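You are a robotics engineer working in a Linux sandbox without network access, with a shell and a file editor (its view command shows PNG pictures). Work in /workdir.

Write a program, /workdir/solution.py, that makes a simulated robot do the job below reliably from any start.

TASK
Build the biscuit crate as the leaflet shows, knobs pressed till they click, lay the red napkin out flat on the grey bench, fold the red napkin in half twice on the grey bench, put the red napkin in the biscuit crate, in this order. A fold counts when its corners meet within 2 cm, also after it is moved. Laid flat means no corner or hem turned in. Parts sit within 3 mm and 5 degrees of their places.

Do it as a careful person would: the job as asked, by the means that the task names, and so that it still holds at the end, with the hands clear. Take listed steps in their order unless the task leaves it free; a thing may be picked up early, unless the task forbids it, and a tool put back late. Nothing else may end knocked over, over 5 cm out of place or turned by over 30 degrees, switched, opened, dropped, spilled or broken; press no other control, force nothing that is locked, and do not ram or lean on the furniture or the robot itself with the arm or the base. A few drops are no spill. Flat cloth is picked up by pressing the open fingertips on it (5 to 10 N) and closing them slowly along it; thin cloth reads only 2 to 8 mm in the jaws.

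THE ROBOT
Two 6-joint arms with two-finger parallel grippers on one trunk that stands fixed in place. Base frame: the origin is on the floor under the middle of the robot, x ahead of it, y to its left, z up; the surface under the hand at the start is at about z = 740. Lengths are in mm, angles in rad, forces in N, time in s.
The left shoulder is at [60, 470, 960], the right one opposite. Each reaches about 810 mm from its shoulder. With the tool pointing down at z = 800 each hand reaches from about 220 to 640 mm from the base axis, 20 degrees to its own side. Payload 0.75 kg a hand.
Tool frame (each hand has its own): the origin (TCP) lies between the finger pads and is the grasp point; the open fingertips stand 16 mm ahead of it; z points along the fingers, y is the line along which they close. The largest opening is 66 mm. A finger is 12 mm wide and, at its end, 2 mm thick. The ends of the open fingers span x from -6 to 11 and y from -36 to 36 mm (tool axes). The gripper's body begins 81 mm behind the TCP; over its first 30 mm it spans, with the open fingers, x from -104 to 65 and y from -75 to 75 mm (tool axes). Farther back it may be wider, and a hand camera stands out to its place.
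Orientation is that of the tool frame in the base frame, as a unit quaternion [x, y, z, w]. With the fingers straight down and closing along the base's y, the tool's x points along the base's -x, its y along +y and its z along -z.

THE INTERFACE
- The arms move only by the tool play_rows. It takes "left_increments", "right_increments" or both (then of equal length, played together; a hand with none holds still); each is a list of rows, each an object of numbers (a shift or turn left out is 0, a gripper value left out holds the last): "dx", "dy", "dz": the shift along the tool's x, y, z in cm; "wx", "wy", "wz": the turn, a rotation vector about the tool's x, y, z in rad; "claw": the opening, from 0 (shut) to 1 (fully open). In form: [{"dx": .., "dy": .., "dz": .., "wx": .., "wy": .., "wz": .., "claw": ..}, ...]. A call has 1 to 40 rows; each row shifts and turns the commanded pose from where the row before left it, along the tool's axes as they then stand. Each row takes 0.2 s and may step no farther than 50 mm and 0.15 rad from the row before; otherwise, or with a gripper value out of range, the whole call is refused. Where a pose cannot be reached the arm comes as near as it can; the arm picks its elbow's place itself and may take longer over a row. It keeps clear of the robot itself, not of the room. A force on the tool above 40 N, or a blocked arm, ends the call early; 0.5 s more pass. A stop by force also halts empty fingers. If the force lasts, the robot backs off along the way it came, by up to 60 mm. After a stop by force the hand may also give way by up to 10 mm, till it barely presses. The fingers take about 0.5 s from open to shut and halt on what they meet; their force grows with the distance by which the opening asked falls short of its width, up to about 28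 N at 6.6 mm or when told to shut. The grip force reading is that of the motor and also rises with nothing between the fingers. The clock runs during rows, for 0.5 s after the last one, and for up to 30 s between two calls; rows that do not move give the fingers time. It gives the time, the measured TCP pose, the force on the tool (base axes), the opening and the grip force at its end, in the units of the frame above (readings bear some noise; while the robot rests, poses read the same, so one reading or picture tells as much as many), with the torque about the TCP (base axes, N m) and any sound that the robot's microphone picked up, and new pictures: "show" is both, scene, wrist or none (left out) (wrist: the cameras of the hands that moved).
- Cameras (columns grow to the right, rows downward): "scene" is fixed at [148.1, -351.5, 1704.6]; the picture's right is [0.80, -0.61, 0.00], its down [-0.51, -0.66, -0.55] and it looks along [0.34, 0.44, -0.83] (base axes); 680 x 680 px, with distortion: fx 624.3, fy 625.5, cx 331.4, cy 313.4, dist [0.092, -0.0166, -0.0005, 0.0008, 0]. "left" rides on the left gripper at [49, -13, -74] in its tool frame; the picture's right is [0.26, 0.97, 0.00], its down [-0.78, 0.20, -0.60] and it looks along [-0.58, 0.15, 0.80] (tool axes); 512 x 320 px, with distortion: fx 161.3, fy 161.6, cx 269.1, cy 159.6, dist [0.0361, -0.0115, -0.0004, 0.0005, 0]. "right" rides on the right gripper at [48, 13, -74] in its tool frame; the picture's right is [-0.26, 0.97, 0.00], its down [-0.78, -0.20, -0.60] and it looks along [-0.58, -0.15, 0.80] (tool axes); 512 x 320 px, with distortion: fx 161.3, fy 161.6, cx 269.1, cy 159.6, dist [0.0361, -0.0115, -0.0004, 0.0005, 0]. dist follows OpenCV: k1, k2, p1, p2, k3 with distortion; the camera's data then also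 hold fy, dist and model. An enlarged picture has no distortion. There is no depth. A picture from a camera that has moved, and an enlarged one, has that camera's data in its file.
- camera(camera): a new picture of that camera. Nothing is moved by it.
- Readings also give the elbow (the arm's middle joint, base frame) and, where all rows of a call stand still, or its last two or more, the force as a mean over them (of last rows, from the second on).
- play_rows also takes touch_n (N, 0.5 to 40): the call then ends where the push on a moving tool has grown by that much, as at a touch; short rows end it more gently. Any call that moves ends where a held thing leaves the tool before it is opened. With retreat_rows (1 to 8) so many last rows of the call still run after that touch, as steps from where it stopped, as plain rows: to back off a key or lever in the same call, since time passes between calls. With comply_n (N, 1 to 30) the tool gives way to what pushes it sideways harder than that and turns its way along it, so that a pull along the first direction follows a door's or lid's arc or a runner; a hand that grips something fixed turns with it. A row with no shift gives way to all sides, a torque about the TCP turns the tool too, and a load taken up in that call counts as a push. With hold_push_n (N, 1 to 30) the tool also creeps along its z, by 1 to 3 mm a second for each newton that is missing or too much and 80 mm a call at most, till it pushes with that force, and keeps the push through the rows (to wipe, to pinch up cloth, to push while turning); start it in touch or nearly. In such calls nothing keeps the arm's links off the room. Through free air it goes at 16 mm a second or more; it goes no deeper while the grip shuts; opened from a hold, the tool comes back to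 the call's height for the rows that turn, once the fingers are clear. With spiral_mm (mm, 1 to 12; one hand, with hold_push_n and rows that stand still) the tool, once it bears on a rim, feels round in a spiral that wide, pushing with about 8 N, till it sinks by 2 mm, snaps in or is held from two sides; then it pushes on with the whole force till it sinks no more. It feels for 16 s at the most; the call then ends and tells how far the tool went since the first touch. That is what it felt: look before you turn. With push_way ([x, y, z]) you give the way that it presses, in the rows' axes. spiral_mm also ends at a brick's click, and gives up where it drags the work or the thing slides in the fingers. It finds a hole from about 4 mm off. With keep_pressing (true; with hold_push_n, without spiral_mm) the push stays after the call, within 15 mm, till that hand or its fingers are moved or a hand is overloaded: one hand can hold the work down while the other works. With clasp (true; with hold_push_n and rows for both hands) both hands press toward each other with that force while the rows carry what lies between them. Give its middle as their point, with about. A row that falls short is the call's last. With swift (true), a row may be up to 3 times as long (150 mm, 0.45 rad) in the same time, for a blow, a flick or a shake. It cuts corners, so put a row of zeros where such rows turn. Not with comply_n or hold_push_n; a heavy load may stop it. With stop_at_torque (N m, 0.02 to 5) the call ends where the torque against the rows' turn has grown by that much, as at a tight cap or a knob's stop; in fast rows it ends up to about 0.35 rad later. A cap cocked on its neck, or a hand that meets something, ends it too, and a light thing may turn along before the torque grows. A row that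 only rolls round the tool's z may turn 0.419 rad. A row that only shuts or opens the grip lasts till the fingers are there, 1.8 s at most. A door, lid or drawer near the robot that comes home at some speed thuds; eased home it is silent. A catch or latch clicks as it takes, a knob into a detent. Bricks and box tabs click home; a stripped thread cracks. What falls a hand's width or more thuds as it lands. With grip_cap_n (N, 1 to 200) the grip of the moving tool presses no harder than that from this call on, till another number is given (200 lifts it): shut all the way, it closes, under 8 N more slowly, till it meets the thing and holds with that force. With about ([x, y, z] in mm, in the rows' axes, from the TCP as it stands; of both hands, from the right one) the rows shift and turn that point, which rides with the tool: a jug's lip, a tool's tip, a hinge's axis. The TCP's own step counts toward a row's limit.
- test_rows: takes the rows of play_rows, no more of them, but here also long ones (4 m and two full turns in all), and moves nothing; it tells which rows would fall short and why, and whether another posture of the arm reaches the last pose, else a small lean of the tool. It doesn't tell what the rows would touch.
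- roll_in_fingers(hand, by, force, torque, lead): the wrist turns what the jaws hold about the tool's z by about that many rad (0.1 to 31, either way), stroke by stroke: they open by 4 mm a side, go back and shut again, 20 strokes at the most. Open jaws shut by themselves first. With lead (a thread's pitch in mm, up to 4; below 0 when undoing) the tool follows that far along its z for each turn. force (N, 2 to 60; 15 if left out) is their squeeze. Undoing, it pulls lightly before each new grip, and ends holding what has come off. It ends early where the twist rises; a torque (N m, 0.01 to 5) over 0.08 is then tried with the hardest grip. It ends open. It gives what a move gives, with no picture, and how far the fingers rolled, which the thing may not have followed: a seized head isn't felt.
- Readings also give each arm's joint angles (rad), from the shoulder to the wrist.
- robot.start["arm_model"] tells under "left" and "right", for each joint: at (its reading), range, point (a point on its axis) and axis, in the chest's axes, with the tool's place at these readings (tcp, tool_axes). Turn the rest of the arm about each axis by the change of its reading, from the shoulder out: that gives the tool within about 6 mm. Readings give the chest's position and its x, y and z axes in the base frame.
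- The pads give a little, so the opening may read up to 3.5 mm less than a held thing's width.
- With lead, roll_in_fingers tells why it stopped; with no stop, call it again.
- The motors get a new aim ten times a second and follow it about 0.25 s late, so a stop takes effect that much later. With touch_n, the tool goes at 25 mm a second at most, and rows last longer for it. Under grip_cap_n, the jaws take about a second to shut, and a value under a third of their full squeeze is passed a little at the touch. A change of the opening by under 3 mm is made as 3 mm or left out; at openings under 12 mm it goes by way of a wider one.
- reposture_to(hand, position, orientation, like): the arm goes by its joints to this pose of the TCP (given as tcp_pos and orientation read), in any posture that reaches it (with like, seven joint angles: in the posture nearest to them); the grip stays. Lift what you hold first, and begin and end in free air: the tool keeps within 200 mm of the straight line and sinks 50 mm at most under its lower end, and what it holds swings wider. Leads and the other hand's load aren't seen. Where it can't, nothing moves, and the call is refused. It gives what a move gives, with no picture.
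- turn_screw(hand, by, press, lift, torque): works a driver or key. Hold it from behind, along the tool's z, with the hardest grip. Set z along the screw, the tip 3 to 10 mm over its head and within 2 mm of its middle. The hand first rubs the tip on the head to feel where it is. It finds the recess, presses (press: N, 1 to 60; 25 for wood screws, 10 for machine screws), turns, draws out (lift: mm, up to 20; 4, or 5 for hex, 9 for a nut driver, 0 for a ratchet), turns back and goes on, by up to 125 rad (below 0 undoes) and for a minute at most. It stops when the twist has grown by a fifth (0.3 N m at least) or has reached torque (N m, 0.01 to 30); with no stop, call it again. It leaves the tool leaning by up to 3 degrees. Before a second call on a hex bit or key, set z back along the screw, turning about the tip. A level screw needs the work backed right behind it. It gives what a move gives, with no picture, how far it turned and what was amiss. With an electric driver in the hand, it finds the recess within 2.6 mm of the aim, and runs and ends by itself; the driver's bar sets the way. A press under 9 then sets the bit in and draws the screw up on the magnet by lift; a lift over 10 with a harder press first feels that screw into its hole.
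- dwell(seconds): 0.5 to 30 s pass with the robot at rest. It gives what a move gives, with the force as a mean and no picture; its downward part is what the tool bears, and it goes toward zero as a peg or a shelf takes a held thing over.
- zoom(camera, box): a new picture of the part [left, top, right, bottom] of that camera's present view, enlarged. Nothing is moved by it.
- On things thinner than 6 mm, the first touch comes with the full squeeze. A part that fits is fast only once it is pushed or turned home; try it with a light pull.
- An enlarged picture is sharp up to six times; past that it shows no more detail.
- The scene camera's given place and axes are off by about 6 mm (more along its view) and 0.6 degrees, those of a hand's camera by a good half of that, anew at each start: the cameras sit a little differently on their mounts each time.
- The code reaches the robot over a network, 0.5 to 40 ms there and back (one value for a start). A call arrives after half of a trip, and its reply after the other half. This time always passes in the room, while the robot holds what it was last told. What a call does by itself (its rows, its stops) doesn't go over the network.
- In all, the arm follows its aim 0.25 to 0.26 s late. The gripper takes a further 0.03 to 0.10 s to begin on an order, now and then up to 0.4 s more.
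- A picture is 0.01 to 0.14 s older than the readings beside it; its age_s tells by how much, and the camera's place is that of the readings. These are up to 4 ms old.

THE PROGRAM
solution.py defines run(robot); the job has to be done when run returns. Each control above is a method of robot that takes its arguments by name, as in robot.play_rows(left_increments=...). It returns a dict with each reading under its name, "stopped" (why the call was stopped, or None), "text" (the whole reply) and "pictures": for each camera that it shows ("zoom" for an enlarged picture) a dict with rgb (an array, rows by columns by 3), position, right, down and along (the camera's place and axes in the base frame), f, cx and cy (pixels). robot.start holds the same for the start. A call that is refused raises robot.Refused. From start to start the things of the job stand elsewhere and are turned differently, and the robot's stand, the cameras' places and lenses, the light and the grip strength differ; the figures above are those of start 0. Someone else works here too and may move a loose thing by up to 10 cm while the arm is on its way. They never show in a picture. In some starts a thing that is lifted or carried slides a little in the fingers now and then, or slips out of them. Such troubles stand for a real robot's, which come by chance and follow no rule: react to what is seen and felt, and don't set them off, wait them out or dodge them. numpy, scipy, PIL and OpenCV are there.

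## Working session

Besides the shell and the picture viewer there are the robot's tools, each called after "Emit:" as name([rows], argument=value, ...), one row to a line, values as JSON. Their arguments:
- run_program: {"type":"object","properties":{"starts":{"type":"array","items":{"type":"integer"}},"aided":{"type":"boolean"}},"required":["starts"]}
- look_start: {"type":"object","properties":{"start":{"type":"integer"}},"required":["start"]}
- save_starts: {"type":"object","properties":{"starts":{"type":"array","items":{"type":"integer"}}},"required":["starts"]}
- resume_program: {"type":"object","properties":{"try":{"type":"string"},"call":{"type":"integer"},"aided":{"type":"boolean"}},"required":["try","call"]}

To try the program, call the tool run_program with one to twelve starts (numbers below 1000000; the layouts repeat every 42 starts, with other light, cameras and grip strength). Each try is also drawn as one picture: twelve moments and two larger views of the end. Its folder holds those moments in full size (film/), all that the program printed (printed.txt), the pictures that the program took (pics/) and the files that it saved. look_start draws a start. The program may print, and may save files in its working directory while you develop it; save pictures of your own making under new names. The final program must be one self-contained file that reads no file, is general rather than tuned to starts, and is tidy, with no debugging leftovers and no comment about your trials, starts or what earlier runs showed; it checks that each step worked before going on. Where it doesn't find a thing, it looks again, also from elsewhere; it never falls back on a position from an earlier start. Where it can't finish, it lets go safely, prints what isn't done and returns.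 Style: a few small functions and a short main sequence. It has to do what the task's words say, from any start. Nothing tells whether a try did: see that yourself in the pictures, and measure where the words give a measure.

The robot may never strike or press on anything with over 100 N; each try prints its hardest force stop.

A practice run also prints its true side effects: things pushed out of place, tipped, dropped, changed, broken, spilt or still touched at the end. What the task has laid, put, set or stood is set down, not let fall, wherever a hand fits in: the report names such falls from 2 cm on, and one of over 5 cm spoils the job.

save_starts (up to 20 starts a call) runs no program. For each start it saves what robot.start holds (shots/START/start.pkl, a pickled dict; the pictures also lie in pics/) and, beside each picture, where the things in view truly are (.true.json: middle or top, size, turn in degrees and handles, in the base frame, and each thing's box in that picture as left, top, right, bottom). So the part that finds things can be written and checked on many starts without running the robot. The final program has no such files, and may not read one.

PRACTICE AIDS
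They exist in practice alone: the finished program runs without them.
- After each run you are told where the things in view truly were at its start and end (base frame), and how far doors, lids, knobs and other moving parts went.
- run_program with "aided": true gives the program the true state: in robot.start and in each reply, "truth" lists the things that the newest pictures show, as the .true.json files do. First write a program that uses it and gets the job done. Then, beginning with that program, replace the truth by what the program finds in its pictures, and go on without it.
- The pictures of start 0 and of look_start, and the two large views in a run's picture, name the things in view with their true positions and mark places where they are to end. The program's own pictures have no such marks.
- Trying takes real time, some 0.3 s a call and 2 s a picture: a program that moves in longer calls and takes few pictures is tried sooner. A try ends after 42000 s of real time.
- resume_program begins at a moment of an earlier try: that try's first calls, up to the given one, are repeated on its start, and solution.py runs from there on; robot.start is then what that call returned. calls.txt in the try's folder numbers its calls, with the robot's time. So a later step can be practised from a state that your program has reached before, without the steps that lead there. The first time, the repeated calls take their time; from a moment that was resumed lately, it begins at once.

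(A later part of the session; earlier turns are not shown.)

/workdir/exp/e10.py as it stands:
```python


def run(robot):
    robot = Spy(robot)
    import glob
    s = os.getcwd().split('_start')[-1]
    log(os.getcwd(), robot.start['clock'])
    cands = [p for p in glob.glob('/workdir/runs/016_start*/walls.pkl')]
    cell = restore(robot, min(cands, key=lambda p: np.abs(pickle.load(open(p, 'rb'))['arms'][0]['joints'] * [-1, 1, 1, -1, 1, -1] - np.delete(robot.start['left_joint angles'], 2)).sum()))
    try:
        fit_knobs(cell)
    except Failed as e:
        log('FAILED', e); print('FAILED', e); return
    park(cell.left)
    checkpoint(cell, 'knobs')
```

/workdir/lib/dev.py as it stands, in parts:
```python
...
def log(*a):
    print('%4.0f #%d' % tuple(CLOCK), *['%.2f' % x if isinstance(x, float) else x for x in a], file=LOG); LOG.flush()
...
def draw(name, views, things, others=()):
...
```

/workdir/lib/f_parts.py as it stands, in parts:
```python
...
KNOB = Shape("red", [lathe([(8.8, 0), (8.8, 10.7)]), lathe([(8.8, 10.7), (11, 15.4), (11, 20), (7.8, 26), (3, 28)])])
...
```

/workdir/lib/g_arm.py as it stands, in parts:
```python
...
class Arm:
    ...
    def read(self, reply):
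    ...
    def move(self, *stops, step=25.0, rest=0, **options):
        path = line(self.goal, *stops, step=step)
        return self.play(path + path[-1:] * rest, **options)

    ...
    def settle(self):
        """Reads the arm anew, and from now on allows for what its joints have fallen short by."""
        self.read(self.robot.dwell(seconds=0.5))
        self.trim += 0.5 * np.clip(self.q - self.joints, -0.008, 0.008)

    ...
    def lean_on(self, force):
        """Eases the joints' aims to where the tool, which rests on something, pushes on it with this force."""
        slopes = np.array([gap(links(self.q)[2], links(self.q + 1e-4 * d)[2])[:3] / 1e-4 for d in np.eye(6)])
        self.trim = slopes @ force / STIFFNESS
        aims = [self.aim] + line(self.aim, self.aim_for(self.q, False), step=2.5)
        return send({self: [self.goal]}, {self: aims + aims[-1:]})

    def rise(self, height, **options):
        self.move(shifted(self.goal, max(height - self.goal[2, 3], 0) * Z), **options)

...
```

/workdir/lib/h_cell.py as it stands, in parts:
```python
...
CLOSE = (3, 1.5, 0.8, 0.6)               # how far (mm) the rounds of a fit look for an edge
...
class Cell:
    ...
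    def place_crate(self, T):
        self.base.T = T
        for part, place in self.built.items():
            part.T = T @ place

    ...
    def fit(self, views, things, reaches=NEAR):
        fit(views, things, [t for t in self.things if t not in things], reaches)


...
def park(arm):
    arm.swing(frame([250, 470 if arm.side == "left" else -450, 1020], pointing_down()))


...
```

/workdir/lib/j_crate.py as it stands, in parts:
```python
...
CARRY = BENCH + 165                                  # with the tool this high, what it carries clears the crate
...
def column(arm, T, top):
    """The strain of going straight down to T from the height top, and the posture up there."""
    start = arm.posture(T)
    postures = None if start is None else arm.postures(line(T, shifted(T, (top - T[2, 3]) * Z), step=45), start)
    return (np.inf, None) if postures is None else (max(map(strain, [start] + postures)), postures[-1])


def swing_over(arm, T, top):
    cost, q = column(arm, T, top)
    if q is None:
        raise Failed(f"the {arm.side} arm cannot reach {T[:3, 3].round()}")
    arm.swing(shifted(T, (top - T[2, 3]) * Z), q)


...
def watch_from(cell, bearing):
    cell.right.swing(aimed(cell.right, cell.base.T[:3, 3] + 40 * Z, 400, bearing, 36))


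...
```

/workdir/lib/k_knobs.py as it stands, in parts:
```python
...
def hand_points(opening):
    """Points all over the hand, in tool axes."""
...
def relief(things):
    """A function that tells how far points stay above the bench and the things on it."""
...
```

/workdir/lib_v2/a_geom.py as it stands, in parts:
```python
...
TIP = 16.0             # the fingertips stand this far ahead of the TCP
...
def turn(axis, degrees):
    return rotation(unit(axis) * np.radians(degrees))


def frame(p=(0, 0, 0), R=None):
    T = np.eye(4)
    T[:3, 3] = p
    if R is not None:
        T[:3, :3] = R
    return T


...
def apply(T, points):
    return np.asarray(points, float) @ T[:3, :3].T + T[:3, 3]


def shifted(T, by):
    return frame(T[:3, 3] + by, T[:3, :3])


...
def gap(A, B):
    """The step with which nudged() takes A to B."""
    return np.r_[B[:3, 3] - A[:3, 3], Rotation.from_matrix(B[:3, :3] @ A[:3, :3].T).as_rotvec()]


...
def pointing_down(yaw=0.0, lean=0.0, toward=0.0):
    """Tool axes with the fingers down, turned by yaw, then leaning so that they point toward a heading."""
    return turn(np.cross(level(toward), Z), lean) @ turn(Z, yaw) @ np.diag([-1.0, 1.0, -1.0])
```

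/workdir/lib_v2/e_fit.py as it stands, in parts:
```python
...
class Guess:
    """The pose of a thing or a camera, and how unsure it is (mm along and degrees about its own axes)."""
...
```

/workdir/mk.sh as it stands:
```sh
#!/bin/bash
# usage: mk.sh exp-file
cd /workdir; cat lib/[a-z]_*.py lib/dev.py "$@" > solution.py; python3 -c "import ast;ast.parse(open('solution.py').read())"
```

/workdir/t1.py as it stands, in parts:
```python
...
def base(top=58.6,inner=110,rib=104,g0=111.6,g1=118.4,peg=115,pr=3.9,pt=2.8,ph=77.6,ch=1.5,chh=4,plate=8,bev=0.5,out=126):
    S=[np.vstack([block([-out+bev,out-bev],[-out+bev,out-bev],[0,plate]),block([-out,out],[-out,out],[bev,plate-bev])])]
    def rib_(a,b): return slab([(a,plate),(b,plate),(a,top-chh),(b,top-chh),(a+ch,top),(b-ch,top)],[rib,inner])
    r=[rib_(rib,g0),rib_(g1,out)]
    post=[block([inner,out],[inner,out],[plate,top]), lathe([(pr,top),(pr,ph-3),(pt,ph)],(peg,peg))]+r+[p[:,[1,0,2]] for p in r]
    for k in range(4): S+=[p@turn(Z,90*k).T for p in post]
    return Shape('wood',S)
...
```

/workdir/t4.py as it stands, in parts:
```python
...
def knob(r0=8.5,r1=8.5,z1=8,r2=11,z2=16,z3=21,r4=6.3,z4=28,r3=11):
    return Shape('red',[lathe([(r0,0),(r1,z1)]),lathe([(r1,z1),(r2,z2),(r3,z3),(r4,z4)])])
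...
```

```bash
cd /workdir && cat lib/k_knobs.py lib/dev.py
```

```text
# ---------------------------------------------------------------- knobs

PEG_OUT = PEG_TOP - POST_TOP - 8         # how far a peg stands out of its rail


def hand_points(opening):
    """Points all over the hand, in tool axes."""
    points = [block(*[np.linspace(a, b, (b - a) // 9 + 2) for a, b in box]) for box in HAND_BOXES]
    for z in np.r_[17:-10:-3, -10:-70:-8]:
        back, front, thick = (np.interp(z, [-45, -25, 0, 17], v) for v in ([-28, -20, -9, -1.5], [30, 24, 15, 9], [27, 22, 10, 2]))
        ys = opening / 2 + np.linspace(0, thick, 4)
        points.append(block(np.linspace(back, front, 6), np.r_[ys, -ys], [z]))
    return np.vstack(points)


def relief(things):
    """A function that tells how far points stay above the bench and the things on it."""
    heights = np.full((1800, 1200), BENCH, np.float32)
    for points in sorted((apply(t.T, v) for t in things for v in t.shape.vertices), key=lambda p: p[:, 2].max()):
        cv2.fillConvexPoly(heights, cv2.convexHull((points[:, :2] + [0, 900]).round().astype(np.int32)), points[:, 2].max())
    heights = cv2.dilate(heights, np.ones((3, 3)))
    return lambda p: (p[:, 2] - heights[(p[:, 1] + 900).astype(int), p[:, 0].astype(int).clip(0)]).min()


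def knob_at(head, tilt, toward):
    """The pose of a knob with its head at a point, tipped by tilt toward a heading."""
    return frame(head, turn(Z, toward) @ turn(Y, tilt)) @ frame(-BULB)


def match_knob(views, place, cell=0.7, half=48):
    """Rough poses of a knob near a place, the likeliest first: its outline is tried in all attitudes on the red in each picture."""
    span, patches = (np.arange(-half, half) + 0.5) * cell, []
    for picture, eye in views:
        sight = unit(place - eye.T[:3, 3])
        axes = np.array([unit(np.cross(sight, X)), unit(np.cross(sight, np.cross(sight, X)))])
        at = picture.project(place + span[None, :, None] * axes[0] + span[:, None, None] * axes[1], eye.T) - 0.5
        sign = 2 * picture.likeness("red") - 1 + 0.5 * picture.likeness("robot")
        patches.append((axes, cv2.remap(sign, at.astype(np.float32), None, cv2.INTER_LINEAR)))
    trials, rows = [], np.vstack([axes for axes, _ in patches] + [0.15 * Z])
    for tilt, toward in [(0, 0)] + list(itertools.product((82, 102, 125, 163), range(0, 360, 12))):
        T, score, offsets = knob_at(np.zeros(3), tilt, toward), 0, []
        for axes, sign in patches:
            outline = np.zeros((60, 60), np.float32)
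            for vertices in KNOB.vertices:
                cv2.fillConvexPoly(outline, cv2.convexHull(((apply(T, vertices) @ axes.T / cell + 29.5) * 8).astype(np.int32)), 1, shift=3)
            _, top, _, corner = cv2.minMaxLoc(cv2.matchTemplate(sign, outline, cv2.TM_CCORR))
            score, offsets = score + top, offsets + list((np.array(corner) + 30 - half) * cell)
        trials.append((score, shifted(T, place + np.linalg.lstsq(rows, offsets + [0], rcond=None)[0])))
    poses = []
    for _, T in sorted(trials, key=lambda trial: -trial[0]):
        if all(T[:3, 2] @ other[:3, 2] < 0.85 for other in poses):
            poses.append(T)
    return poses[:4]


def red_spots(cell, picture, eye):
    """The places of the small red patches on the bench that belong to nothing known."""
    known = [thing for thing in cell.built if thing.shape.colour in ("red", "cream")]
    taken = paint(known, lambda p: picture.project(p, eye), eye, tuple(picture.size)) >= 0
    mask = (picture.likeness("red") > 0.5) & ~ndimage.binary_dilation(taken, iterations=4)
    _, _, stats, middles = cv2.connectedComponentsWithStats(mask.astype(np.uint8))
    places = picture.on_level(middles[1:], eye, BENCH + 16)
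    areas = stats[1:, 4] * (apply(inv(eye), places)[:, 2] / picture.f) ** 2
    return [(area, p) for p, area in zip(places, areas) if 90 < area < 1500 and 225 < p[0] < 640 and -70 < p[1] < cell.left.wall + 20]


def spot_knobs(cell, station):
    """Places where loose knobs may lie, the likeliest first, as the left hand and the scene camera see them."""
    arm = cell.left
    offset, bearing, elevation = (([-100, 30, 0], 175, 68), ([-100, -150, 0], 130, 70), ([20, -20, 0], 150, 75))[station % 3]
    target = apply(cell.rack.T, offset)
    arm.swing(aimed(arm, target, 320, bearing, elevation))
    arm.grip(OPENING, 1)
    spots = [spot for picture, eye in cell.views([target + block([-200, 300], [-400, 300], [0])], [arm]) for spot in red_spots(cell, picture, eye.T)]
    places = []
    for _, place in sorted(spots, key=lambda spot: abs(np.log(spot[0] / 480))):
        if all(np.linalg.norm(place - other) > 20 for other in places):
            places.append(place)
    log('spots', np.array(places)[:, :2].ravel() if places else None)
    return places


def measure_knob(cell, place):
    """The knob at a place, seen from two sides; None if there is none."""
    arm, views, bearings = cell.left, [], []
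    for turned, elevation in ((55, 62), (-55, 62), (0, 60), (110, 66), (-110, 66), (0, 85), (180, 70)):
        bearing = heading(arm.shoulder - place) + turned
        T = aimed(arm, place, 230, bearing, elevation, -0.4 * turned)
        if len(views) < 2 and arm.posture(T) is not None:
            arm.swing(T)
            arm.grip(OPENING, 1)
            views += cell.views([place + block([-26, 26], [-26, 26], [0])], [arm], scene=False)
    knobs = []
    for T in match_knob(views, place):
        knobs.append(Guess(T, KNOB, 3, (10, 10, 0)))
        cell.fit([(picture, Guess(eye.T, None, 1, 0.15)) for picture, eye in views], knobs[-1:], CLOSE)
    knob = max(knobs, key=lambda k: k.share)
    draw('knob', views, [knob], cell.things)
    log('knob', place, [round(k.share, 2) for k in knobs], apply(knob.T, 14 * Z), 'tilt', np.degrees(np.arccos(knob.T[2, 2])), heading(knob.T[:, 2]))
    return knob if knob.share > 0.35 else None


def knob_hold(lean, flip, depth, spin=0):
    return frame(BULB, turn(Z, spin) @ turn(Y, lean) @ pointing_down(flip)) @ frame([-3, 0, -depth])


def knob_holds(arm, T, things, rise=0.0):
    """For each way to hold a knob, the easiest tool pose at which the hand has it at T, and its cost."""
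    T = knob_at(apply(T, BULB), np.degrees(np.arccos(np.clip(T[2, 2], -1, 1))), heading(T[:, 2]))
    hand, room_over, best = hand_points(30), relief(things), {}
    for *way, spin in itertools.product(range(0, 180, 6), (0, 180), (10.5, 13), range(0, 360, 10)):
        pose = T @ knob_hold(*way, spin)
        slant = np.degrees(np.arccos(np.clip(-pose[2, 2], -1, 1)))
        if slant < 68 and abs(pose[2, 1]) < 0.52 and (room := room_over(apply(pose, hand)) + rise) > -2.5:
            cost = (slant / 35) ** 2 + 6 * pose[2, 1] ** 2 + np.exp(1 - 0.5 * room) * 0.5 + 0.4 * (way[2] > 11)
            least = best.get(tuple(way), (np.inf,))[0]
            if cost < least and (cost := cost + column(arm, pose, CARRY)[0]) < least:
                best[tuple(way)] = cost, pose
    return best


def plan_knob(cell, takes, seats):
    """The easiest move of a knob to any of the seats: cost, tool pose to take it, tool pose on it, and its pose at the end."""
    plans = [(np.inf, None, None, None)]
    for ends in (knob_holds(cell.left, seat, cell.things + [Guess(cell.rack.T, BOARD)]) for seat in seats):
        plans += [(cost + ends[way][0], pose, knob_hold(*way), ends[way][1] @ inv(knob_hold(*way)))
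                  for way, (cost, pose) in takes.items() if way in ends]
    return min(plans, key=lambda plan: plan[0])


def knob_takes(cell, knob, places):
    """The ways to take a knob from where it lies. The bench is taken to be as high as the knob's underside."""
    things = cell.things + [Guess(cell.rack.T, BOARD)]
    rise = np.clip(-relief(things)(knob.corners[np.argsort(knob.corners[:, 2])[:1]]), -2, 4)
    others = [Guess(knob_at(p, 0, 0), KNOB) for p in places if np.linalg.norm((p - apply(knob.T, 14 * Z))[:2]) > 20]
    log('rise', rise)
    return knob_holds(cell.left, knob.T, things + others, rise)


def take_knob(cell, knob, pose):
    """Picks a knob up with the tool at this pose. False if it was not there, or did not stay in the fingers."""
    arm = cell.left
    swing_over(arm, pose, CARRY)
    arm.move(shifted(pose, 32 * Z), width=31, step=15, rest=1)
    arm.settle()
    views = cell.views([knob.corners], [arm], scene=False)
    head = apply(knob.expect(knob.T, 3, (6, 6, 0)).T, BULB)
    cell.fit(views, [knob], (5,) + CLOSE)
    draw('pick', views, [knob], cell.things)
    log('pick', knob.share, apply(knob.T, BULB) - head, deg(gap(knob.prior, knob.T))[3:], 'tool', pose[:3, 2], pose[:3, 0])
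    pose = shifted(pose, apply(knob.T, BULB) - head)
    if knob.share > 0.4 and arm.move(shifted(pose, 20 * Z), pose, step=5, rest=2):
        rep(arm, 'at')
        arm.grip(0, 6)
        rep(arm, 'shut')
        arm.move(shifted(arm.goal, 20 * Z), step=6)
    arm.rise(CARRY)
    return 15 < arm.width < 26


def watch_knob(cell, knob, seat):
    """Fits the knob to what both hands see of it over its peg."""
    rail = min((t for t in cell.built if t.shape is RAIL), key=lambda t: np.linalg.norm(t.T[:3, 3] - seat[:3, 3]))
    anchors = [Guess(cell.base.T, BASE), Guess(rail.T, RAIL, (0.3, 0.3, 0.2), 0.1)]
    views = cell.views([np.vstack([knob.corners, seat[:3, 3] + block([-14, 14], [-14, 14], [-12])])], cell.arms, scene=False, trust=2)
    fit(views, [knob.expect(knob.T, 2.5, (7, 7, 0))] + anchors, [t for t in cell.built if t is not rail], (5,) + CLOSE)
    draw('peg', views, [knob] + anchors, [t for t in cell.built if t is not rail])
    arm = cell.left
    log('  peg', knob.share, [round(a.share, 2) for a in anchors], 'moved', deg(gap(knob.prior, knob.T)), 'off', knob.T[:3, 3] - seat[:3, 3], 'axis', np.degrees(knob.T[:2, 2]), 'err', gap(arm.goal, arm.pose)[:3], 'F', arm.force)


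def set_on_peg(cell, knob, hold, seat):
    """Lowers the knob in the left hand on to its peg and lets go. False if it does not go on."""
    arm = cell.left

    def look():
        knob.T = arm.pose @ inv(hold)
        watch_knob(cell, knob, seat)
        return inv(knob.T) @ arm.pose

    over = lambda up: shifted(seat @ hold, up * Z)
    is_on = lambda: knob.T[2, 3] - seat[2, 3] < PEG_OUT - 4 and np.linalg.norm((knob.T - seat)[:2, 3]) < 2.5
    swing_over(arm, over(0), CARRY)
    for attempt in range(5):
        for up, step in ((PEG_OUT + 14, 8), (PEG_OUT + 5, 3)):
            arm.move(over(arm.goal[2, 3] - over(0)[2, 3] - 3), over(up), step=step, rest=1)
            arm.settle()
            hold = look()
            if arm.width < 12 or knob.share < 0.3:
                return False
        arm.move(over(PEG_OUT + 3), over(1), step=1.5, rest=2)
        look()
        if not is_on():
            wiggle(arm, 3, 0)
            look()
        if is_on():
            arm.relax(1)
            arm.grip(31)
            arm.rise(CARRY, step=15)
            return True
        arm.rise(over(PEG_OUT + 35)[2, 3], step=6)
    return False


def press_knob(cell, seat, attempt):
    """Presses on the shoulder of a knob's head with the half-open fingers, harder and harder until it clicks."""
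    arm, clicks = cell.left, cell.left.clicks
    hand, room_over = hand_points(15), relief(cell.things)
    ways = []
    for lean, flip, spin in itertools.product(range(0, 41, 4), (0, 180), range(0, 360, 15)):
        pose = seat @ frame(26 * Z, turn(Z, spin) @ turn(Y, lean) @ pointing_down(flip)) @ frame([-3.5 + (2 * flip / 180 - 1) * 0, 0, -TIP])
        if room_over(apply(pose, hand)) > 3:
            ways.append(((lean / 12) ** 2 + column(arm, pose, pose[2, 3] + 45)[0] + 0.3 * abs(pose[:3, 0] @ unit((seat[:3, 3] - arm.shoulder) * [1, 1, 0])), pose))
    cost, pose = min(ways, key=lambda way: way[0])
    log('press plan', cost, pose[:3, 2], pose[:3, 1])
    top = max(z for z in np.arange(pose[2, 3] + 45, CARRY + 10, 10) if np.isfinite(column(arm, pose, z)[0]))
    swing_over(arm, pose, top)
    arm.move(shifted(pose, 14 * Z), width=15, step=10, rest=1)
    arm.settle()
    arm.move(shifted(pose, -2 * Z), step=3, rest=1)
    for force in (8, 14, 20, 26, 32):
        ran = arm.lean_on(-force * Z)
        log('  lean', force, 'off', gap(pose, arm.pose)[:3], 'F', arm.force, 'w', arm.width, 'dq', np.round((angles(shifted(arm.aim, -arm.shoulder), arm.q) - arm.joints) * 1e3), 'tau', np.round([-gap(links(arm.joints)[2], links(arm.joints + 1e-4 * d)[2]) / 1e-4 @ np.r_[arm.force, arm.torque * 1e3] for d in np.eye(6)]))
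        if not ran or arm.clicks > clicks or arm.pose[2, 3] < pose[2, 3] - 9:
            break
    arm.lean_on(0 * Z)
    arm.rise(top, step=12)
    return arm.clicks > clicks


def lay_knob(cell, pose):
    """Sets the knob in the left hand down, with the tool at about this pose."""
    arm = cell.left
    swing_over(arm, pose, CARRY)
    arm.move(shifted(pose, 25 * Z), step=15)
    arm.move(shifted(pose, -3 * Z), step=4, rest=2)
    arm.play([arm.goal] * 6, np.linspace(22, 34, 6))
    arm.rise(CARRY, step=15)


def fit_knobs(cell):
    pegs = [frame([x, y, POST_TOP + 8]) for x in (-PITCH, PITCH) for y in (-PITCH, PITCH)]
    rest, tried = cell.rack.T @ knob_at([-85, 17.5, 22], 82, 180), []
    for _ in range(16):
        if not pegs:
            return
        log('== knob', len(pegs))
        places = spot_knobs(cell, len(tried))
        place = min(places, key=lambda p: sum(np.linalg.norm(p - other) < 20 for other in tried), default=None)
        knob = None if place is None else measure_knob(cell, place)
        if knob is None:
            tried.append(np.zeros(3) if place is None else place)
            continue
        find_crate(cell)
        takes = knob_takes(cell, knob, places)
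        cost, pose, hold, seat = plan_knob(cell, takes, [cell.base.T @ peg for peg in pegs])
        log('plan', cost)
        if cost > 8:
            cost, pose, hold, seat = plan_knob(cell, takes, [rest])
            log('plan rest', cost)
            if pose is not None and take_knob(cell, knob, pose):
                lay_knob(cell, seat @ hold)
            else:
                tried.append(place)
        elif take_knob(cell, knob, pose):
            log('seat', seat[:3, 3], 'tool', (seat @ hold)[:3, 2], (seat @ hold)[:3, 0])
            clicks = cell.left.clicks
            if not set_on_peg(cell, knob, hold, seat):
                cell.left.rise(CARRY)
                lay_knob(cell, pose)
                continue
            if not (cell.left.clicks > clicks or any(press_knob(cell, seat, attempt) for attempt in range(3))):
                log('NO CLICK')
            cell.built[knob] = pegs.pop(int(np.argmin([np.linalg.norm(apply(cell.base.T, peg[:3, 3]) - seat[:3, 3]) for peg in pegs])))
            cell.things.append(knob)
        else:
            tried.append(place)
    raise Failed("not all knobs are on")


import time, pickle, os
np.set_printoptions(precision=1, suppress=True, linewidth=200)
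LOG = open('log.txt', 'w')
CLOCK = [0.0, 0]
def log(*a):
    print('%4.0f #%d' % tuple(CLOCK), *['%.2f' % x if isinstance(x, float) else x for x in a], file=LOG); LOG.flush()
class Spy:
    def __init__(s, robot): s.r = robot; s.start = robot.start; s.Refused = robot.Refused
    def __getattr__(s, n):
        f = getattr(s.r, n)
        def g(**k):
            CLOCK[1] += 1
            r = f(**k)
            if 'clock' in r: CLOCK[0] = r['clock']
            if r.get('stopped'): log('   STOP', n, r['stopped'][:150])
            for l in r.get('text', '').split('\n'):
                if 'sound' in l or 'hear' in l: log('   SOUND', l[:150])
            return r
        return g
def rep(a, tag=''):
    g = gap(a.goal, a.pose)
    log(tag, a.side[0], 'p', a.pose[:3, 3], 'err', g[:3], np.degrees(g[3:]), 'F', a.force, 'w', a.width)
def truths(robot, cam='scene'):
    return robot.camera(camera=cam).get('truth', [])
def truth(robot, name, cam='scene'):
    return [t for t in truths(robot, cam) if t['name'] == name]
def true_frame(t,z=740,dyaw=90):
    return frame([*t['centre'][:2],z],turn(Z,t['yaw']+dyaw))
def deg(g): return np.r_[g[:3], np.degrees(g[3:])]
def draw(name, views, things, others=()):
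    ims=[]
    for pic, eye in views:
        im = pic.rgb.copy()
        for t in things:
            pts,px,n,free=visible_edges(t,list(things)+[o for o in others if o not in things],pic,eye.T,False)
            for p,f in zip(px,free):
                x,y=p.astype(int); im[y:y+2,x:x+2]=(0,255,255) if f else (0,0,255)
        k=400/im.shape[0]
        ims.append(cv2.resize(im,None,fx=k,fy=k,interpolation=cv2.INTER_AREA if k<1 else cv2.INTER_CUBIC))
    cv2.imwrite('v%04d_%s.jpg' % (CLOCK[1], name), np.hstack(ims)[..., ::-1])
def checkpoint(cell, name):
    import copy
    r = cell.robot
    for o in (cell, cell.scene, *cell.arms, *[a.camera for a in cell.arms]): o.robot = None
    shapes = {id(globals()[n]): n for n in ('BASE', 'RAIL', 'RED', 'CREAM', 'GREEN', 'KNOB', 'RACK')}
    state = dict(call=CLOCK[1], scene_eye=cell.scene_eye, things=[(t.T, shapes[id(t.shape)], cell.built.get(t)) for t in cell.things],
                 arms=[{k: v for k, v in a.__dict__.items() if k not in ('camera', 'robot', 'holding')} for a in cell.arms], start=r.start)
    for o in (cell, cell.scene, *cell.arms, *[a.camera for a in cell.arms]): o.robot = r
    pickle.dump(state, open(name + '.pkl', 'wb')); log('CHECKPOINT', name)
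def restore(robot, path):
    state = pickle.load(open(path, 'rb'))
    robot.start = state['start']; CLOCK[1] = state['call']
    cell = Cell(robot); cell.scene_eye = state['scene_eye']
    for a, d in zip(cell.arms, state['arms']): a.__dict__.update(d)
    for T, n, place in state['things']:
        t = Guess(T, globals()[n]); cell.things.append(t)
        if place is not None: cell.built[t] = place
        if n == 'BASE': cell.base = t
        if n == 'RACK': cell.rack = t
    return cell
```

Emit:
resume_program(try="runs/016_start1", call=324)

```text
start 1: the program ran to its end; ended at 601 s after 230 calls; force stops 5, the hardest at 47 N; side effects: crate knob3 is still touched; picture: runs/017_start1/film.png
truly, at the start (base frame, mm): crate base middle [428.0, 26.0, 779.0], turned -88.0 degrees; green fir side middle [484.0, 419.0, 773.0], turned 4.0 degrees; red star side middle [487.0, 384.0, 773.0], turned 4.0 degrees; cream arched side middle [490.0, 350.0, 784.0], turned 4.0 degrees; green fir side middle [492.0, 315.0, 773.0], turned 4.0 degrees; handle rail middle [478.0, 500.0, 781.0], turned 4.0 degrees; handle rail middle [482.0, 457.0, 781.0], turned 4.0 degrees; red corner knob middle [303.0, 522.0, 751.0], turned 95.0 degrees; red corner knob middle [303.0, 435.0, 759.0], turned 140.0 degrees; red corner knob middle [284.0, 374.0, 751.0], turned 58.0 degrees; red corner knob middle [369.0, 271.0, 752.0], turned -51.0 degrees; red napkin middle [483.0, -229.0, 757.0], its own corners [[441.0, -255.0, 740.0], [388.0, -229.0, 757.0], [434.0, -199.0, 771.0], [572.0, -304.0, 741.0]], 25% lying open; grey bench top [645.0, 30.0, 740.0], turned 90.0 degrees; biscuit crate top [428.0, 26.0, 749.0], turned -88.0 degrees; crate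 parts board middle [461.0, 403.0, 750.0], turned -86.0 degrees
truly, at the end (base frame, mm): crate base middle [395.0, 103.0, 780.0], turned -88.0 degrees; green fir side middle [399.0, -12.0, 776.0], turned -178.0 degrees; red star side middle [280.0, 99.0, 775.0], turned -88.0 degrees; cream arched side middle [509.0, 109.0, 787.0], turned 92.0 degrees; green fir side middle [391.0, 219.0, 775.0], turned 2.0 degrees; handle rail middle [399.0, -12.0, 822.0], turned -178.0 degrees; handle rail middle [390.0, 219.0, 822.0], turned 2.0 degrees; red corner knob middle [505.0, 223.0, 823.0], turned -14.0 degrees; red corner knob middle [284.0, -15.0, 824.0], turned -123.0 degrees; red corner knob middle [275.0, 214.0, 823.0], turned -174.0 degrees; red corner knob middle [514.0, -7.0, 824.0], turned 59.0 degrees; red napkin middle [483.0, -229.0, 757.0], its own corners [[441.0, -255.0, 740.0], [388.0, -229.0, 757.0], [434.0, -199.0, 771.0], [572.0, -304.0, 741.0]], 25% lying open; grey bench top [645.0, 30.0, 740.0], turned 90.0 degrees; biscuit crate top [395.0, 103.0, 750.0], turned -88.0 degrees; biscuit crate leaflet middle [792.0, 115.0, 873.0], turned -90.0 degrees; crate parts board middle [460.0, 403.0, 750.0], turned -86.0 degrees
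```

```bash
cd /workdir && cat runs/017_start1/log.txt && cat runs/017_start1/printed.txt | tail -20
```

```text
   0 #0 /workdir/runs/017_start1 280.10
   0 #324 == knob 4
 283 #328 spots [295.5 446.5 291.5 524.  360.1 277.3 273.1 378.7]
 291 #335 knob [295.5 446.5 756. ] [0.83, 0.44, 0.27, 0.45] [296.9 444.3 756.7] tilt 82.20 -123.18
 291 #336 crate 0 0.65 [-0.3  0.6 -0. ]
 291 #336 rise 2.00
 291 #336 plan 4.59
 302 #341 pick 0.90 [-0.4  0.1  0.8] [-0.1  0.  -0.2] tool [ 0.4  0.4 -0.8] [0.4 0.8 0.6]
 304 #342 at l p [290.6 433.7 765.8] err [ 1.6 -1.2  0.8] [-0.4 -0.2  0.2] F [-4.8  2.2  6.2] w 30.40
 306 #343 shut l p [291.6 433.  766. ] err [ 2.5 -1.8  1. ] [-0.4 -0.4 -0.2] F [-3.1  1.8  7.5] w 20.80
 309 #345 seat [276.3 -36.5 806.6] tool [ 0.7 -0.2 -0.7] [-0.7  0.2 -0.7]
 316 #350   peg 0.78 [0.74, 0.7] moved [ 1.6 -0.6 -0.6 -2.8  0.2  0. ] off [ 0.5 -0.8 23.5] axis [0.4 3. ] err [-1.  -0.1 -1. ] F [-0.1 -3.7  4.5]
 318 #354   peg 0.66 [0.81, 0.7] moved [ 0.  -0.1  0.1 -0.3  0.1  0. ] off [-1.2  0.3 13.9] axis [0.4 0.4] err [-1.1  0.4 -2.1] F [-0.4  0.5  3.3]
 322 #357   peg 0.76 [0.79, 0.78] moved [-0.2 -0.3 -0.1 -0.8 -0.  -0. ] off [ 0.1 -0.   1.3] axis [-0.1  0.5] err [0.3 0.1 0.4] F [-0.1 -0.4  3.9]
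 326 #360 press plan 0.71 [ 0.  -0.1 -1. ] [0.9 0.5 0. ]
 335 #365   lean 8 off [-1.1 -1.8  0.2] F [-5.   9.  14.1] w 15.80 dq [ 3. 22. 11.  3.  2. -0.] tau [  532.  7092.  1777.   293. -1599.    17.]
 337 #366   lean 14 off [-1.1 -1.6  0.2] F [ 1.8 -5.7 27. ] w 15.80 dq [ 2. 40. 19.  5.  3. -1.] tau [  326. 15552.  9477.   246.  1187.    47.]
 339 #367   lean 20 off [-1.  -1.5  0.2] F [-0.3 -1.3 32.4] w 15.80 dq [ 2. 57. 28.  4.  4. -1.] tau [  459. 18413. 10153.   277.   639.     8.]
 340 #368    STOP play_rows stopped in row 3 (left hand): the force on the tool passed its limit at 40 N (the readings are from after the stop); the commanded pose is now the mea
 340 #368   lean 26 off [-1.3 -1.7  0.4] F [-0.7  1.9  2.9] w 15.80 dq [0. 0. 0. 0. 0. 0.] tau [ -70. 1393.  313.  121. -385.    8.]
 343 #370 press plan 0.71 [ 0.  -0.1 -1. ] [0.9 0.5 0. ]
 351 #375   lean 8 off [-0.6 -1.6  1.1] F [-5.1  9.2 14.7] w 14.90 dq [ 4. 24. 11.  2.  1.  4.] tau [  532.  7432.  1924.   266. -1617.    19.]
 353 #376   lean 14 off [-0.4 -1.9  1. ] F [  6.  -14.9  28.7] w 14.70 dq [ 3. 40. 21.  3.  3.  3.] tau [  271. 17547. 12658.   215.  3156.    37.]
 355 #377    STOP play_rows stopped in row 7 (left hand): the force on the tool passed its limit at 40 N (the readings are from after the stop); the commanded pose is now the mea
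 355 #377   lean 20 off [-1.  -2.1  1.1] F [-1.1  3.7  2.2] w 14.70 dq [0. 0. 0. 0. 0. 0.] tau [-263.  953. -237.   15. -604.    0.]
 358 #379 press plan 0.71 [ 0.  -0.1 -1. ] [0.9 0.5 0. ]
 366 #384   lean 8 off [-1.2 -1.8  0.8] F [-3.6  7.1 15.7] w 14.90 dq [ 4. 21. 16.  5. -4.  3.] tau [  193.  8100.  2736.   151. -1284.    61.]
 368 #385   lean 14 off [-1.2 -1.8  0.8] F [  3.9 -10.5  29.6] w 14.90 dq [ 4. 40. 20.  4.  2.  3.] tau [  343. 17543. 11639.   158.  2218.    33.]
 370 #386   lean 20 off [-1.  -1.8  0.8] F [ 1.7 -5.5 35.3] w 14.90 dq [ 3. 57. 30.  7.  2.  1.] tau [  332. 20416. 12146.   246.  1452.    56.]
 371 #387    STOP play_rows stopped in row 3 (left hand): the force on the tool passed its limit at 40 N (the readings are from after the stop); the commanded pose is now the mea
 371 #387   lean 26 off [-1.3 -2.1  0.9] F [-0.4  2.7  3.2] w 14.90 dq [0. 0. 0. 0. 0. 0.] tau [-385. 1507.  250.  -25. -495.  -13.]
 374 #389 NO CLICK
 374 #389 == knob 3
 377 #393 spots [291.6 524.  360.1 277.3 273.  378.5]
 385 #402 knob [291.6 524.  756. ] [0.86, 0.43, 0.29, 0.23] [297.3 530.3 750.4] tilt 81.90 6.15
 385 #403 crate 0 0.69 [ 0.3 -0.2 -0. ]
 385 #403 rise 0.28
 385 #403 plan 5.66
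 395 #409 pick 1.00 [ 0.4 -0.1 -0.7] [-0.1  1.   0.2] tool [-0.4 -0.  -0.9] [-0.9 -0.1  0.4]
 398 #410 at l p [309.6 532.  762.6] err [0.7 0.7 1.4] [ 0.2 -0.4  0.1] F [3.  0.6 3.7] w 30.70
 400 #411 shut l p [309.3 532.  762.3] err [0.4 0.7 1. ] [ 0.2 -0.4  0.1] F [0.1 0.1 7.7] w 21.00
 402 #413 seat [518.4 180.9 806.6] tool [-0.2 -0.8 -0.5] [ 0.1  0.5 -0.9]
 410 #419   peg 0.82 [0.8, 0.83] moved [ 0.4 -0.1 -2.1  0.5  0.2  0. ] off [ 0.6  0.1 21. ] axis [ 0.3 -0.9] err [ 0.2  0.1 -1.9] F [1.8 0.4 3. ]
 412 #423   peg 0.86 [0.81, 0.84] moved [ 0.   0.1 -0.   0.5 -0.3 -0. ] off [ 0.2  0.4 15.4] axis [-0.4 -0.7] err [ 0.1  0.3 -0.6] F [ 5.4 -0.8  2.9]
 416 #426   peg 0.80 [0.93, 0.87] moved [-0.4  0.   0.1  0.2  0.1  0. ] off [0.7 0.7 1.9] axis [-0.1 -0.4] err [0.9 0.6 0.8] F [-10.1   3.2   4.3]
 420 #429 press plan 0.52 [ 0.1 -0.  -1. ] [0.5 0.9 0. ]
 429 #434   lean 8 off [ 0.4 -2.   0.9] F [-3.7  2.2 16.3] w 15.50 dq [ 1. 20. 18.  2. -5. -0.] tau [  62. 8857. 3966.   20. -422.   23.]
 431 #435   lean 14 off [ 0.2 -1.9  0.6] F [-0.4  1.7 25.4] w 15.80 dq [ 0. 39. 20.  2.  2. -1.] tau [ -677. 14209.  7510.   -76.   257.    24.]
 433 #436   lean 20 off [ 0.1 -1.7  0.6] F [-1.7  1.8 30.1] w 15.80 dq [-0. 57. 28.  2.  3.  1.] tau [ -316. 16808.  8720.   -20.   200.     6.]
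 434 #437    STOP play_rows stopped in row 3 (left hand): the force on the tool passed its limit at 40 N (the readings are from after the stop); the commanded pose is now the mea
 434 #437   lean 26 off [ 0.1 -2.2  0.5] F [ 1.1 -0.2  3.3] w 15.80 dq [0. 0. 0. 0. 0. 0.] tau [-224. 2077. 1407.   18.  371.    1.]
 437 #439 press plan 0.52 [ 0.1 -0.  -1. ] [0.5 0.9 0. ]
 445 #444    SOUND heard: snap
 445 #444   lean 8 off [ 1.4 -0.8  0.7] F [ 5.3 -4.  19.4] w 15.10 dq [ 1. 23. 11.  4.  4.  0.] tau [  294. 11365.  7527.   209.  1392.    19.]
 449 #446 == knob 2
 452 #450 spots [360.  277.1 273.2 378.6]
 459 #456 knob [360.  277.1 756. ] [0.6, 0.56, 0.22, 0.33] [363.3 279.  750.2] tilt 84.97 -142.09
 459 #457 crate 0 0.69 [ 0.1  0.  -0. ]
 459 #457 rise 0.67
 459 #457 plan inf
 459 #457 plan rest 2.36
 468 #461 pick 0.56 [-0.1 -0.9  0.1] [ 0.9 -0.4  5.6] tool [-0.3  0.  -1. ] [-0.8 -0.6  0.2]
 471 #462 at l p [366.4 277.1 762.8] err [ 0.5 -0.3  0.2] [ 0.  -0.3  0. ] F [ 2.1 -1.1  4.4] w 30.90
 473 #463 shut l p [365.8 277.5 761.7] err [-0.1  0.1 -1. ] [ 0.1 -0.   0. ] F [-1.6  1.1  6.5] w 20.80
 486 #470 == knob 2
 489 #474 spots [273.1 378.6 409.2 399.1]
 496 #480 knob [273.1 378.6 756. ] [0.79, 0.45, 0.23, 0.26] [277.6 382.6 749.3] tilt 81.75 -67.11
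 496 #481 crate 0 0.69 [ 0. -0.  0.]
 496 #481 rise 1.45
 496 #481 plan 5.53
 504 #485 pick 0.93 [-0.1 -0.1 -0.3] [ 1.2  0.5 -0.2] tool [-0.1  0.5 -0.9] [-0.4  0.8  0.5]
 506 #486 at l p [281.5 369.3 759.1] err [ 0.6 -1.2 -0.4] [-0.  0. -0.] F [-6.2  4.1  5.1] w 30.70
 508 #487 shut l p [282.  368.9 758.8] err [ 1.1 -1.6 -0.7] [-0.2 -0.  -0.1] F [-3.5  2.2  6.4] w 20.80
 511 #489 seat [288.9 193.1 806.6] tool [ 0.8  0.3 -0.6] [-0.5 -0.2 -0.8]
 517 #494   peg 0.48 [0.53, 0.79] moved [-0.1 -0.5 -0.9 -0.1  0.2 -0. ] off [-1.3 -2.1 25.1] axis [0.4 0.5] err [-1.1 -1.4  1. ] F [ 0.9 -2.2  4.2]
 520 #498   peg 0.44 [0.66, 0.79] moved [-0.2  0.4 -0.1  0.   0.7 -0. ] off [-0.8  0.1 15.8] axis [0.8 0.1] err [-0.5 -0.2 -0. ] F [ 0.4 -0.9  3.7]
 523 #501   peg 0.58 [0.89, 0.69] moved [ 0.3 -0.  -0.   0.6 -0.4 -0. ] off [0.2 0.1 1.4] axis [-0.6 -0.9] err [-0.3  0.   0.4] F [-1.7  3.5  6.5]
 527 #504 press plan 0.16 [-0. -0. -1.] [-0.6  0.8 -0. ]
 536 #509    SOUND heard: snap
 536 #509   lean 8 off [0.6 0.1 0.6] F [-1.3  2.5 16.4] w 14.90 dq [-1. 17.  9.  0. -7.  3.] tau [-251. 5738. 2755.  -97. -627.    9.]
 539 #511 == knob 1
 542 #515 spots [409.3 399.3]
 549 #521 knob [409.3 399.3 756. ] [0.25, 0.23, 0.72, 0.18] [403.6 387.3 767. ] tilt 79.72 -171.49
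 549 #522 crate 0 0.51 [ 0.1  0.1 -0.1]
 549 #522 rise 3.63
 549 #522 plan 4.02
 556 #526 pick 0.79 [-0.2  0.2  2. ] [0.1 0.6 0.8] tool [ 0.6  0.1 -0.8] [0.8 0.1 0.6]
 558 #527 at l p [392.  383.2 776.4] err [ 1.  -2.4  0.2] [-0.2 -0.1 -0.3] F [-5.1  1.1  5.7] w 31.10
 560 #528 shut l p [392.5 383.2 776.5] err [ 1.5 -2.4  0.3] [-0.1 -0.2 -0.4] F [-4.9  2.3  3.7] w 20.80
 563 #530 seat [506.3 -48.9 806.6] tool [ 0.4 -0.6 -0.7] [-0.4  0.6 -0.7]
 569 #535   peg 0.80 [0.8, 0.87] moved [0.4 0.9 0.4 1.8 2.1 0. ] off [-1.   0.8 23.3] axis [ 2.2 -2.1] err [-1.2 -0.3 -2.1] F [ 2.1 -2.5  3.2]
 573 #539   peg 0.75 [0.88, 0.89] moved [-0.2 -0.1 -0.1  0.3  0.2  0. ] off [ 0.2 -0.3 14. ] axis [ 0.1 -0.1] err [ 0.3 -0.1 -1.9] F [ 2.9 -2.8  4.7]
 576 #542   peg 0.74 [0.95, 0.9] moved [-0.  -0.3  0.  -0.7  0.7  0. ] off [-0.3  0.2  2.5] axis [0.6 0.6] err [-0.3  0.4  1.4] F [ 3.8 -4.5  4.6]
 580 #545 press plan 10.30 [ 0.4 -0.4 -0.8] [0.7 0.7 0. ]
 589 #550   lean 8 off [-1.6  0.7 -0.6] F [-3.2  3.3 16.3] w 16.80 dq [ 0. 30.  8. -7.  7.  5.] tau [  228. 11020.  5878.  -284.  1398.   -23.]
 592 #551    SOUND heard: snap
 592 #551   lean 14 off [-3.   2.6 -4.2] F [ 0.  -0.5 23.5] w 17.80 dq [-0. 51. 12. -5. 15. -0.] tau [  203. 16162.  9570.  -315.  2653.    61.]
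 597 #552    STOP play_rows stopped in row 22 (left hand): the held thing left the tool; the commanded pose is now the measured one
 600 #553    STOP play_rows stopped in row 8 (left hand): the arm was blocked; the commanded pose is now the measured one
 601 #554    STOP reposture_to stopped (left hand): the force on the tool passed its limit at 47 N (the readings are from after the stop); the commanded pose is now the measured one
 601 #554 CHECKPOINT knobs
```

View /workdir/runs/017_start1/film.png

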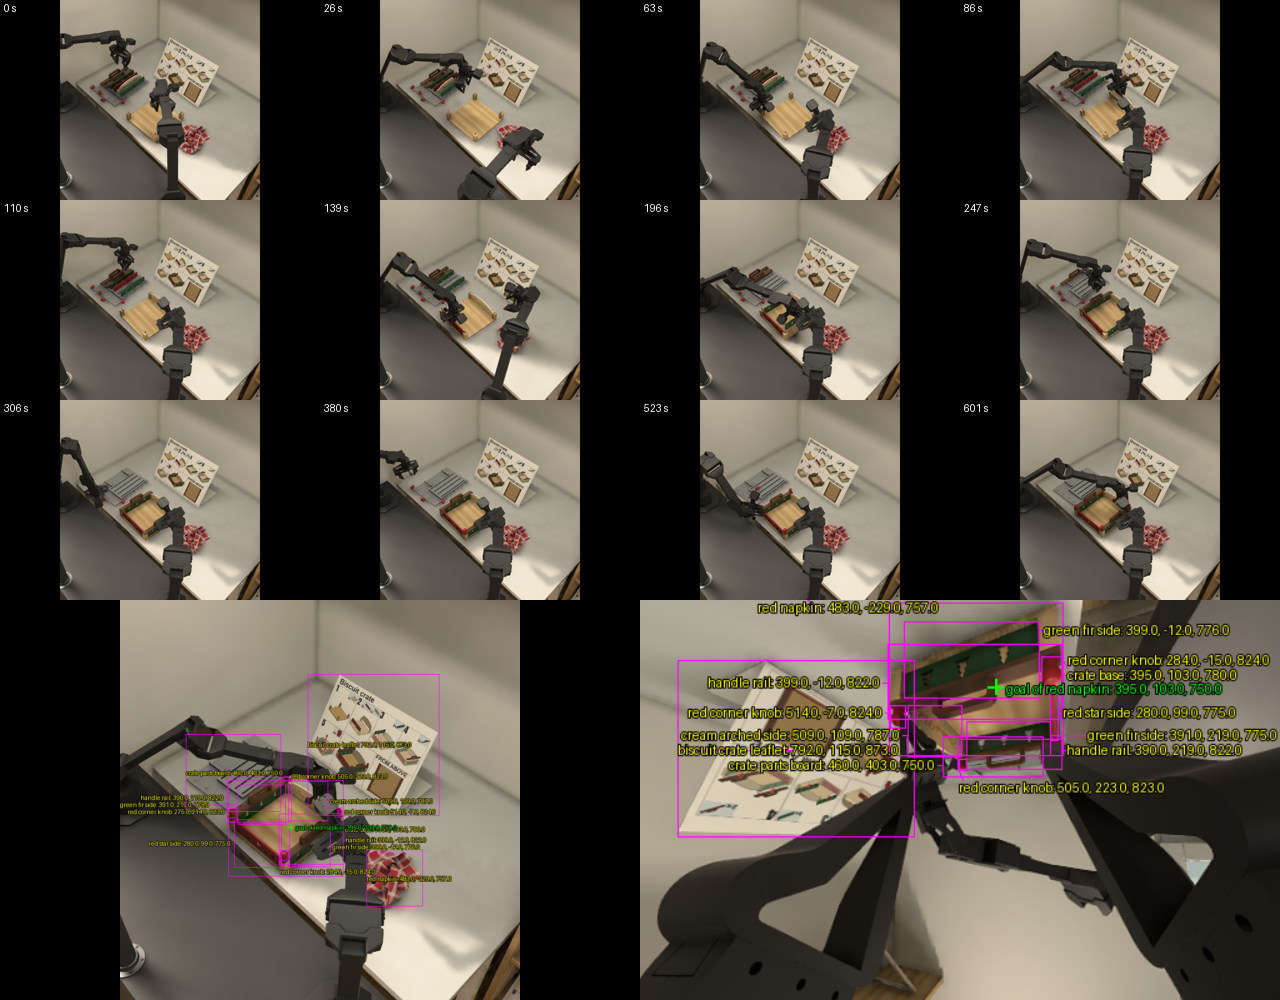

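```bash
cd /workdir && python3 - <<'EOF'
import re
s=open('lib/k_knobs.py').read()
a=s.index('def press_knob'); b=s.index('def lay_knob')
s=s[:a]+'''def press_ways(cell, knob):
    """The ways to set the tips of the nearly shut fingers on top of a knob: cost, arm and tool pose."""
    hand, room_over = hand_points(4), relief([thing for thing in cell.things if thing is not knob])
    for lean, flip, spin in itertools.product(range(0, 41, 4), (0, 180), range(0, 360, 15)):
        R = turn(Z, spin) @ turn(Y, lean) @ pointing_down(flip)
        pose = frame(apply(knob.T, 28 * Z), R) @ frame([np.clip(25 * R[2, 0], -4.5, 4.5) - 3.75, 0, -TIP - 1])
        if room_over(apply(pose, hand)) > 8:
            for arm in cell.arms:
                yield (lean / 10) ** 2 + column(arm, pose, CARRY)[0] + 1.5 * (arm is cell.right), arm, pose


def press_knob(cell, knob):
    """Presses a knob that sits on its peg, harder and harder. True if it clicked."""
    cost, arm, pose = min(press_ways(cell, knob), key=lambda way: way[0])
    log('press plan', cost, arm.side, pose[:3, 2], pose[:3, 1])
    clicks = arm.clicks
    if arm is cell.right:
        park(cell.left)
    swing_over(arm, pose, CARRY)
    arm.move(shifted(pose, 25 * Z), width=40, step=12, rest=1)
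    arm.settle()
    seen = Guess(knob.T, KNOB, (3, 3, 0.5), 0)
    views = cell.views([knob.corners], [arm], scene=False)
    fit(views, [seen], [t for t in cell.things if t is not knob], (5,) + CLOSE)
    draw('press', views, [seen], [t for t in cell.things if t is not knob])
    log('  press look', seen.share, gap(knob.T, seen.T)[:3])
    if seen.share > 0.3:
        pose = shifted(pose, gap(knob.T, seen.T)[:3])
        arm.move(shifted(pose, 12 * Z), width=4, step=5, rest=3)
        arm.settle()
        arm.move(shifted(pose, -2 * Z), step=3, rest=1)
        for force in (6, 10, 14, 18, 21, 24):
            ran = arm.lean_on(-force * Z)
            log('  lean', force, 'off', gap(pose, arm.pose)[:3], 'F', arm.force, 'w', arm.width)
            if not ran or arm.clicks > clicks or arm.pose[2, 3] < pose[2, 3] - 9:
                break
        arm.lean_on(0 * Z)
    arm.rise(CARRY, step=12)
    if arm is cell.right:
        watch_from(cell, -110)
    return arm.clicks > clicks


'''+s[b:]
s=s.replace('''            if not (cell.left.clicks > clicks or any(press_knob(cell, seat, attempt) for attempt in range(3))):
                log('NO CLICK')
            cell.built[knob] = pegs.pop(int(np.argmin([np.linalg.norm(apply(cell.base.T, peg[:3, 3]) - seat[:3, 3]) for peg in pegs])))
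            cell.things.append(knob)
''','''            cell.built[knob] = pegs.pop(int(np.argmin([np.linalg.norm(apply(cell.base.T, peg[:3, 3]) - seat[:3, 3]) for peg in pegs])))
            cell.things.append(knob)
            cell.place_crate(cell.base.T)
            if not (cell.left.clicks > clicks or any(press_knob(cell, knob) for attempt in range(3))):
                log('NO CLICK')
''')
open('lib/k_knobs.py','w').write(s)
EOF
./mk.sh exp/e10.py
```

```text
(no output)
```

Emit:
resume_program(try="runs/016_start1", call=324)

```text
start 1: the program ran to its end; ended at 633 s after 261 calls; force stops 0; side effects: none; picture: runs/018_start1/film.png
truly, at the start (base frame, mm): crate base middle [428.0, 26.0, 779.0], turned -88.0 degrees; green fir side middle [484.0, 419.0, 773.0], turned 4.0 degrees; red star side middle [487.0, 384.0, 773.0], turned 4.0 degrees; cream arched side middle [490.0, 350.0, 784.0], turned 4.0 degrees; green fir side middle [492.0, 315.0, 773.0], turned 4.0 degrees; handle rail middle [478.0, 500.0, 781.0], turned 4.0 degrees; handle rail middle [482.0, 457.0, 781.0], turned 4.0 degrees; red corner knob middle [303.0, 522.0, 751.0], turned 95.0 degrees; red corner knob middle [303.0, 435.0, 759.0], turned 140.0 degrees; red corner knob middle [284.0, 374.0, 751.0], turned 58.0 degrees; red corner knob middle [369.0, 271.0, 752.0], turned -51.0 degrees; red napkin middle [483.0, -229.0, 757.0], its own corners [[441.0, -255.0, 740.0], [388.0, -229.0, 757.0], [434.0, -199.0, 771.0], [572.0, -304.0, 741.0]], 25% lying open; grey bench top [645.0, 30.0, 740.0], turned 90.0 degrees; biscuit crate top [428.0, 26.0, 749.0], turned -88.0 degrees; crate parts board middle [461.0, 403.0, 750.0], turned -86.0 degrees
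truly, at the end (base frame, mm): crate base middle [404.0, 64.0, 779.0], turned -93.0 degrees; green fir side middle [397.0, -51.0, 775.0], turned 177.0 degrees; red star side middle [289.0, 70.0, 775.0], turned -93.0 degrees; cream arched side middle [518.0, 57.0, 786.0], turned 87.0 degrees; green fir side middle [411.0, 179.0, 775.0], turned -3.0 degrees; handle rail middle [397.0, -51.0, 821.0], turned 177.0 degrees; handle rail middle [410.0, 179.0, 822.0], turned -3.0 degrees; red corner knob middle [525.0, 172.0, 823.0], turned -20.0 degrees; red corner knob middle [282.0, -44.0, 823.0], turned -151.0 degrees; red corner knob middle [295.0, 186.0, 823.0], turned -159.0 degrees; red corner knob middle [512.0, -57.0, 823.0], turned 69.0 degrees; red napkin middle [483.0, -229.0, 757.0], its own corners [[441.0, -255.0, 740.0], [388.0, -229.0, 757.0], [434.0, -199.0, 771.0], [572.0, -304.0, 741.0]], 25% lying open; grey bench top [645.0, 30.0, 740.0], turned 90.0 degrees; biscuit crate top [404.0, 64.0, 749.0], turned -93.0 degrees; crate parts board middle [465.0, 404.0, 750.0], turned -86.0 degrees
```

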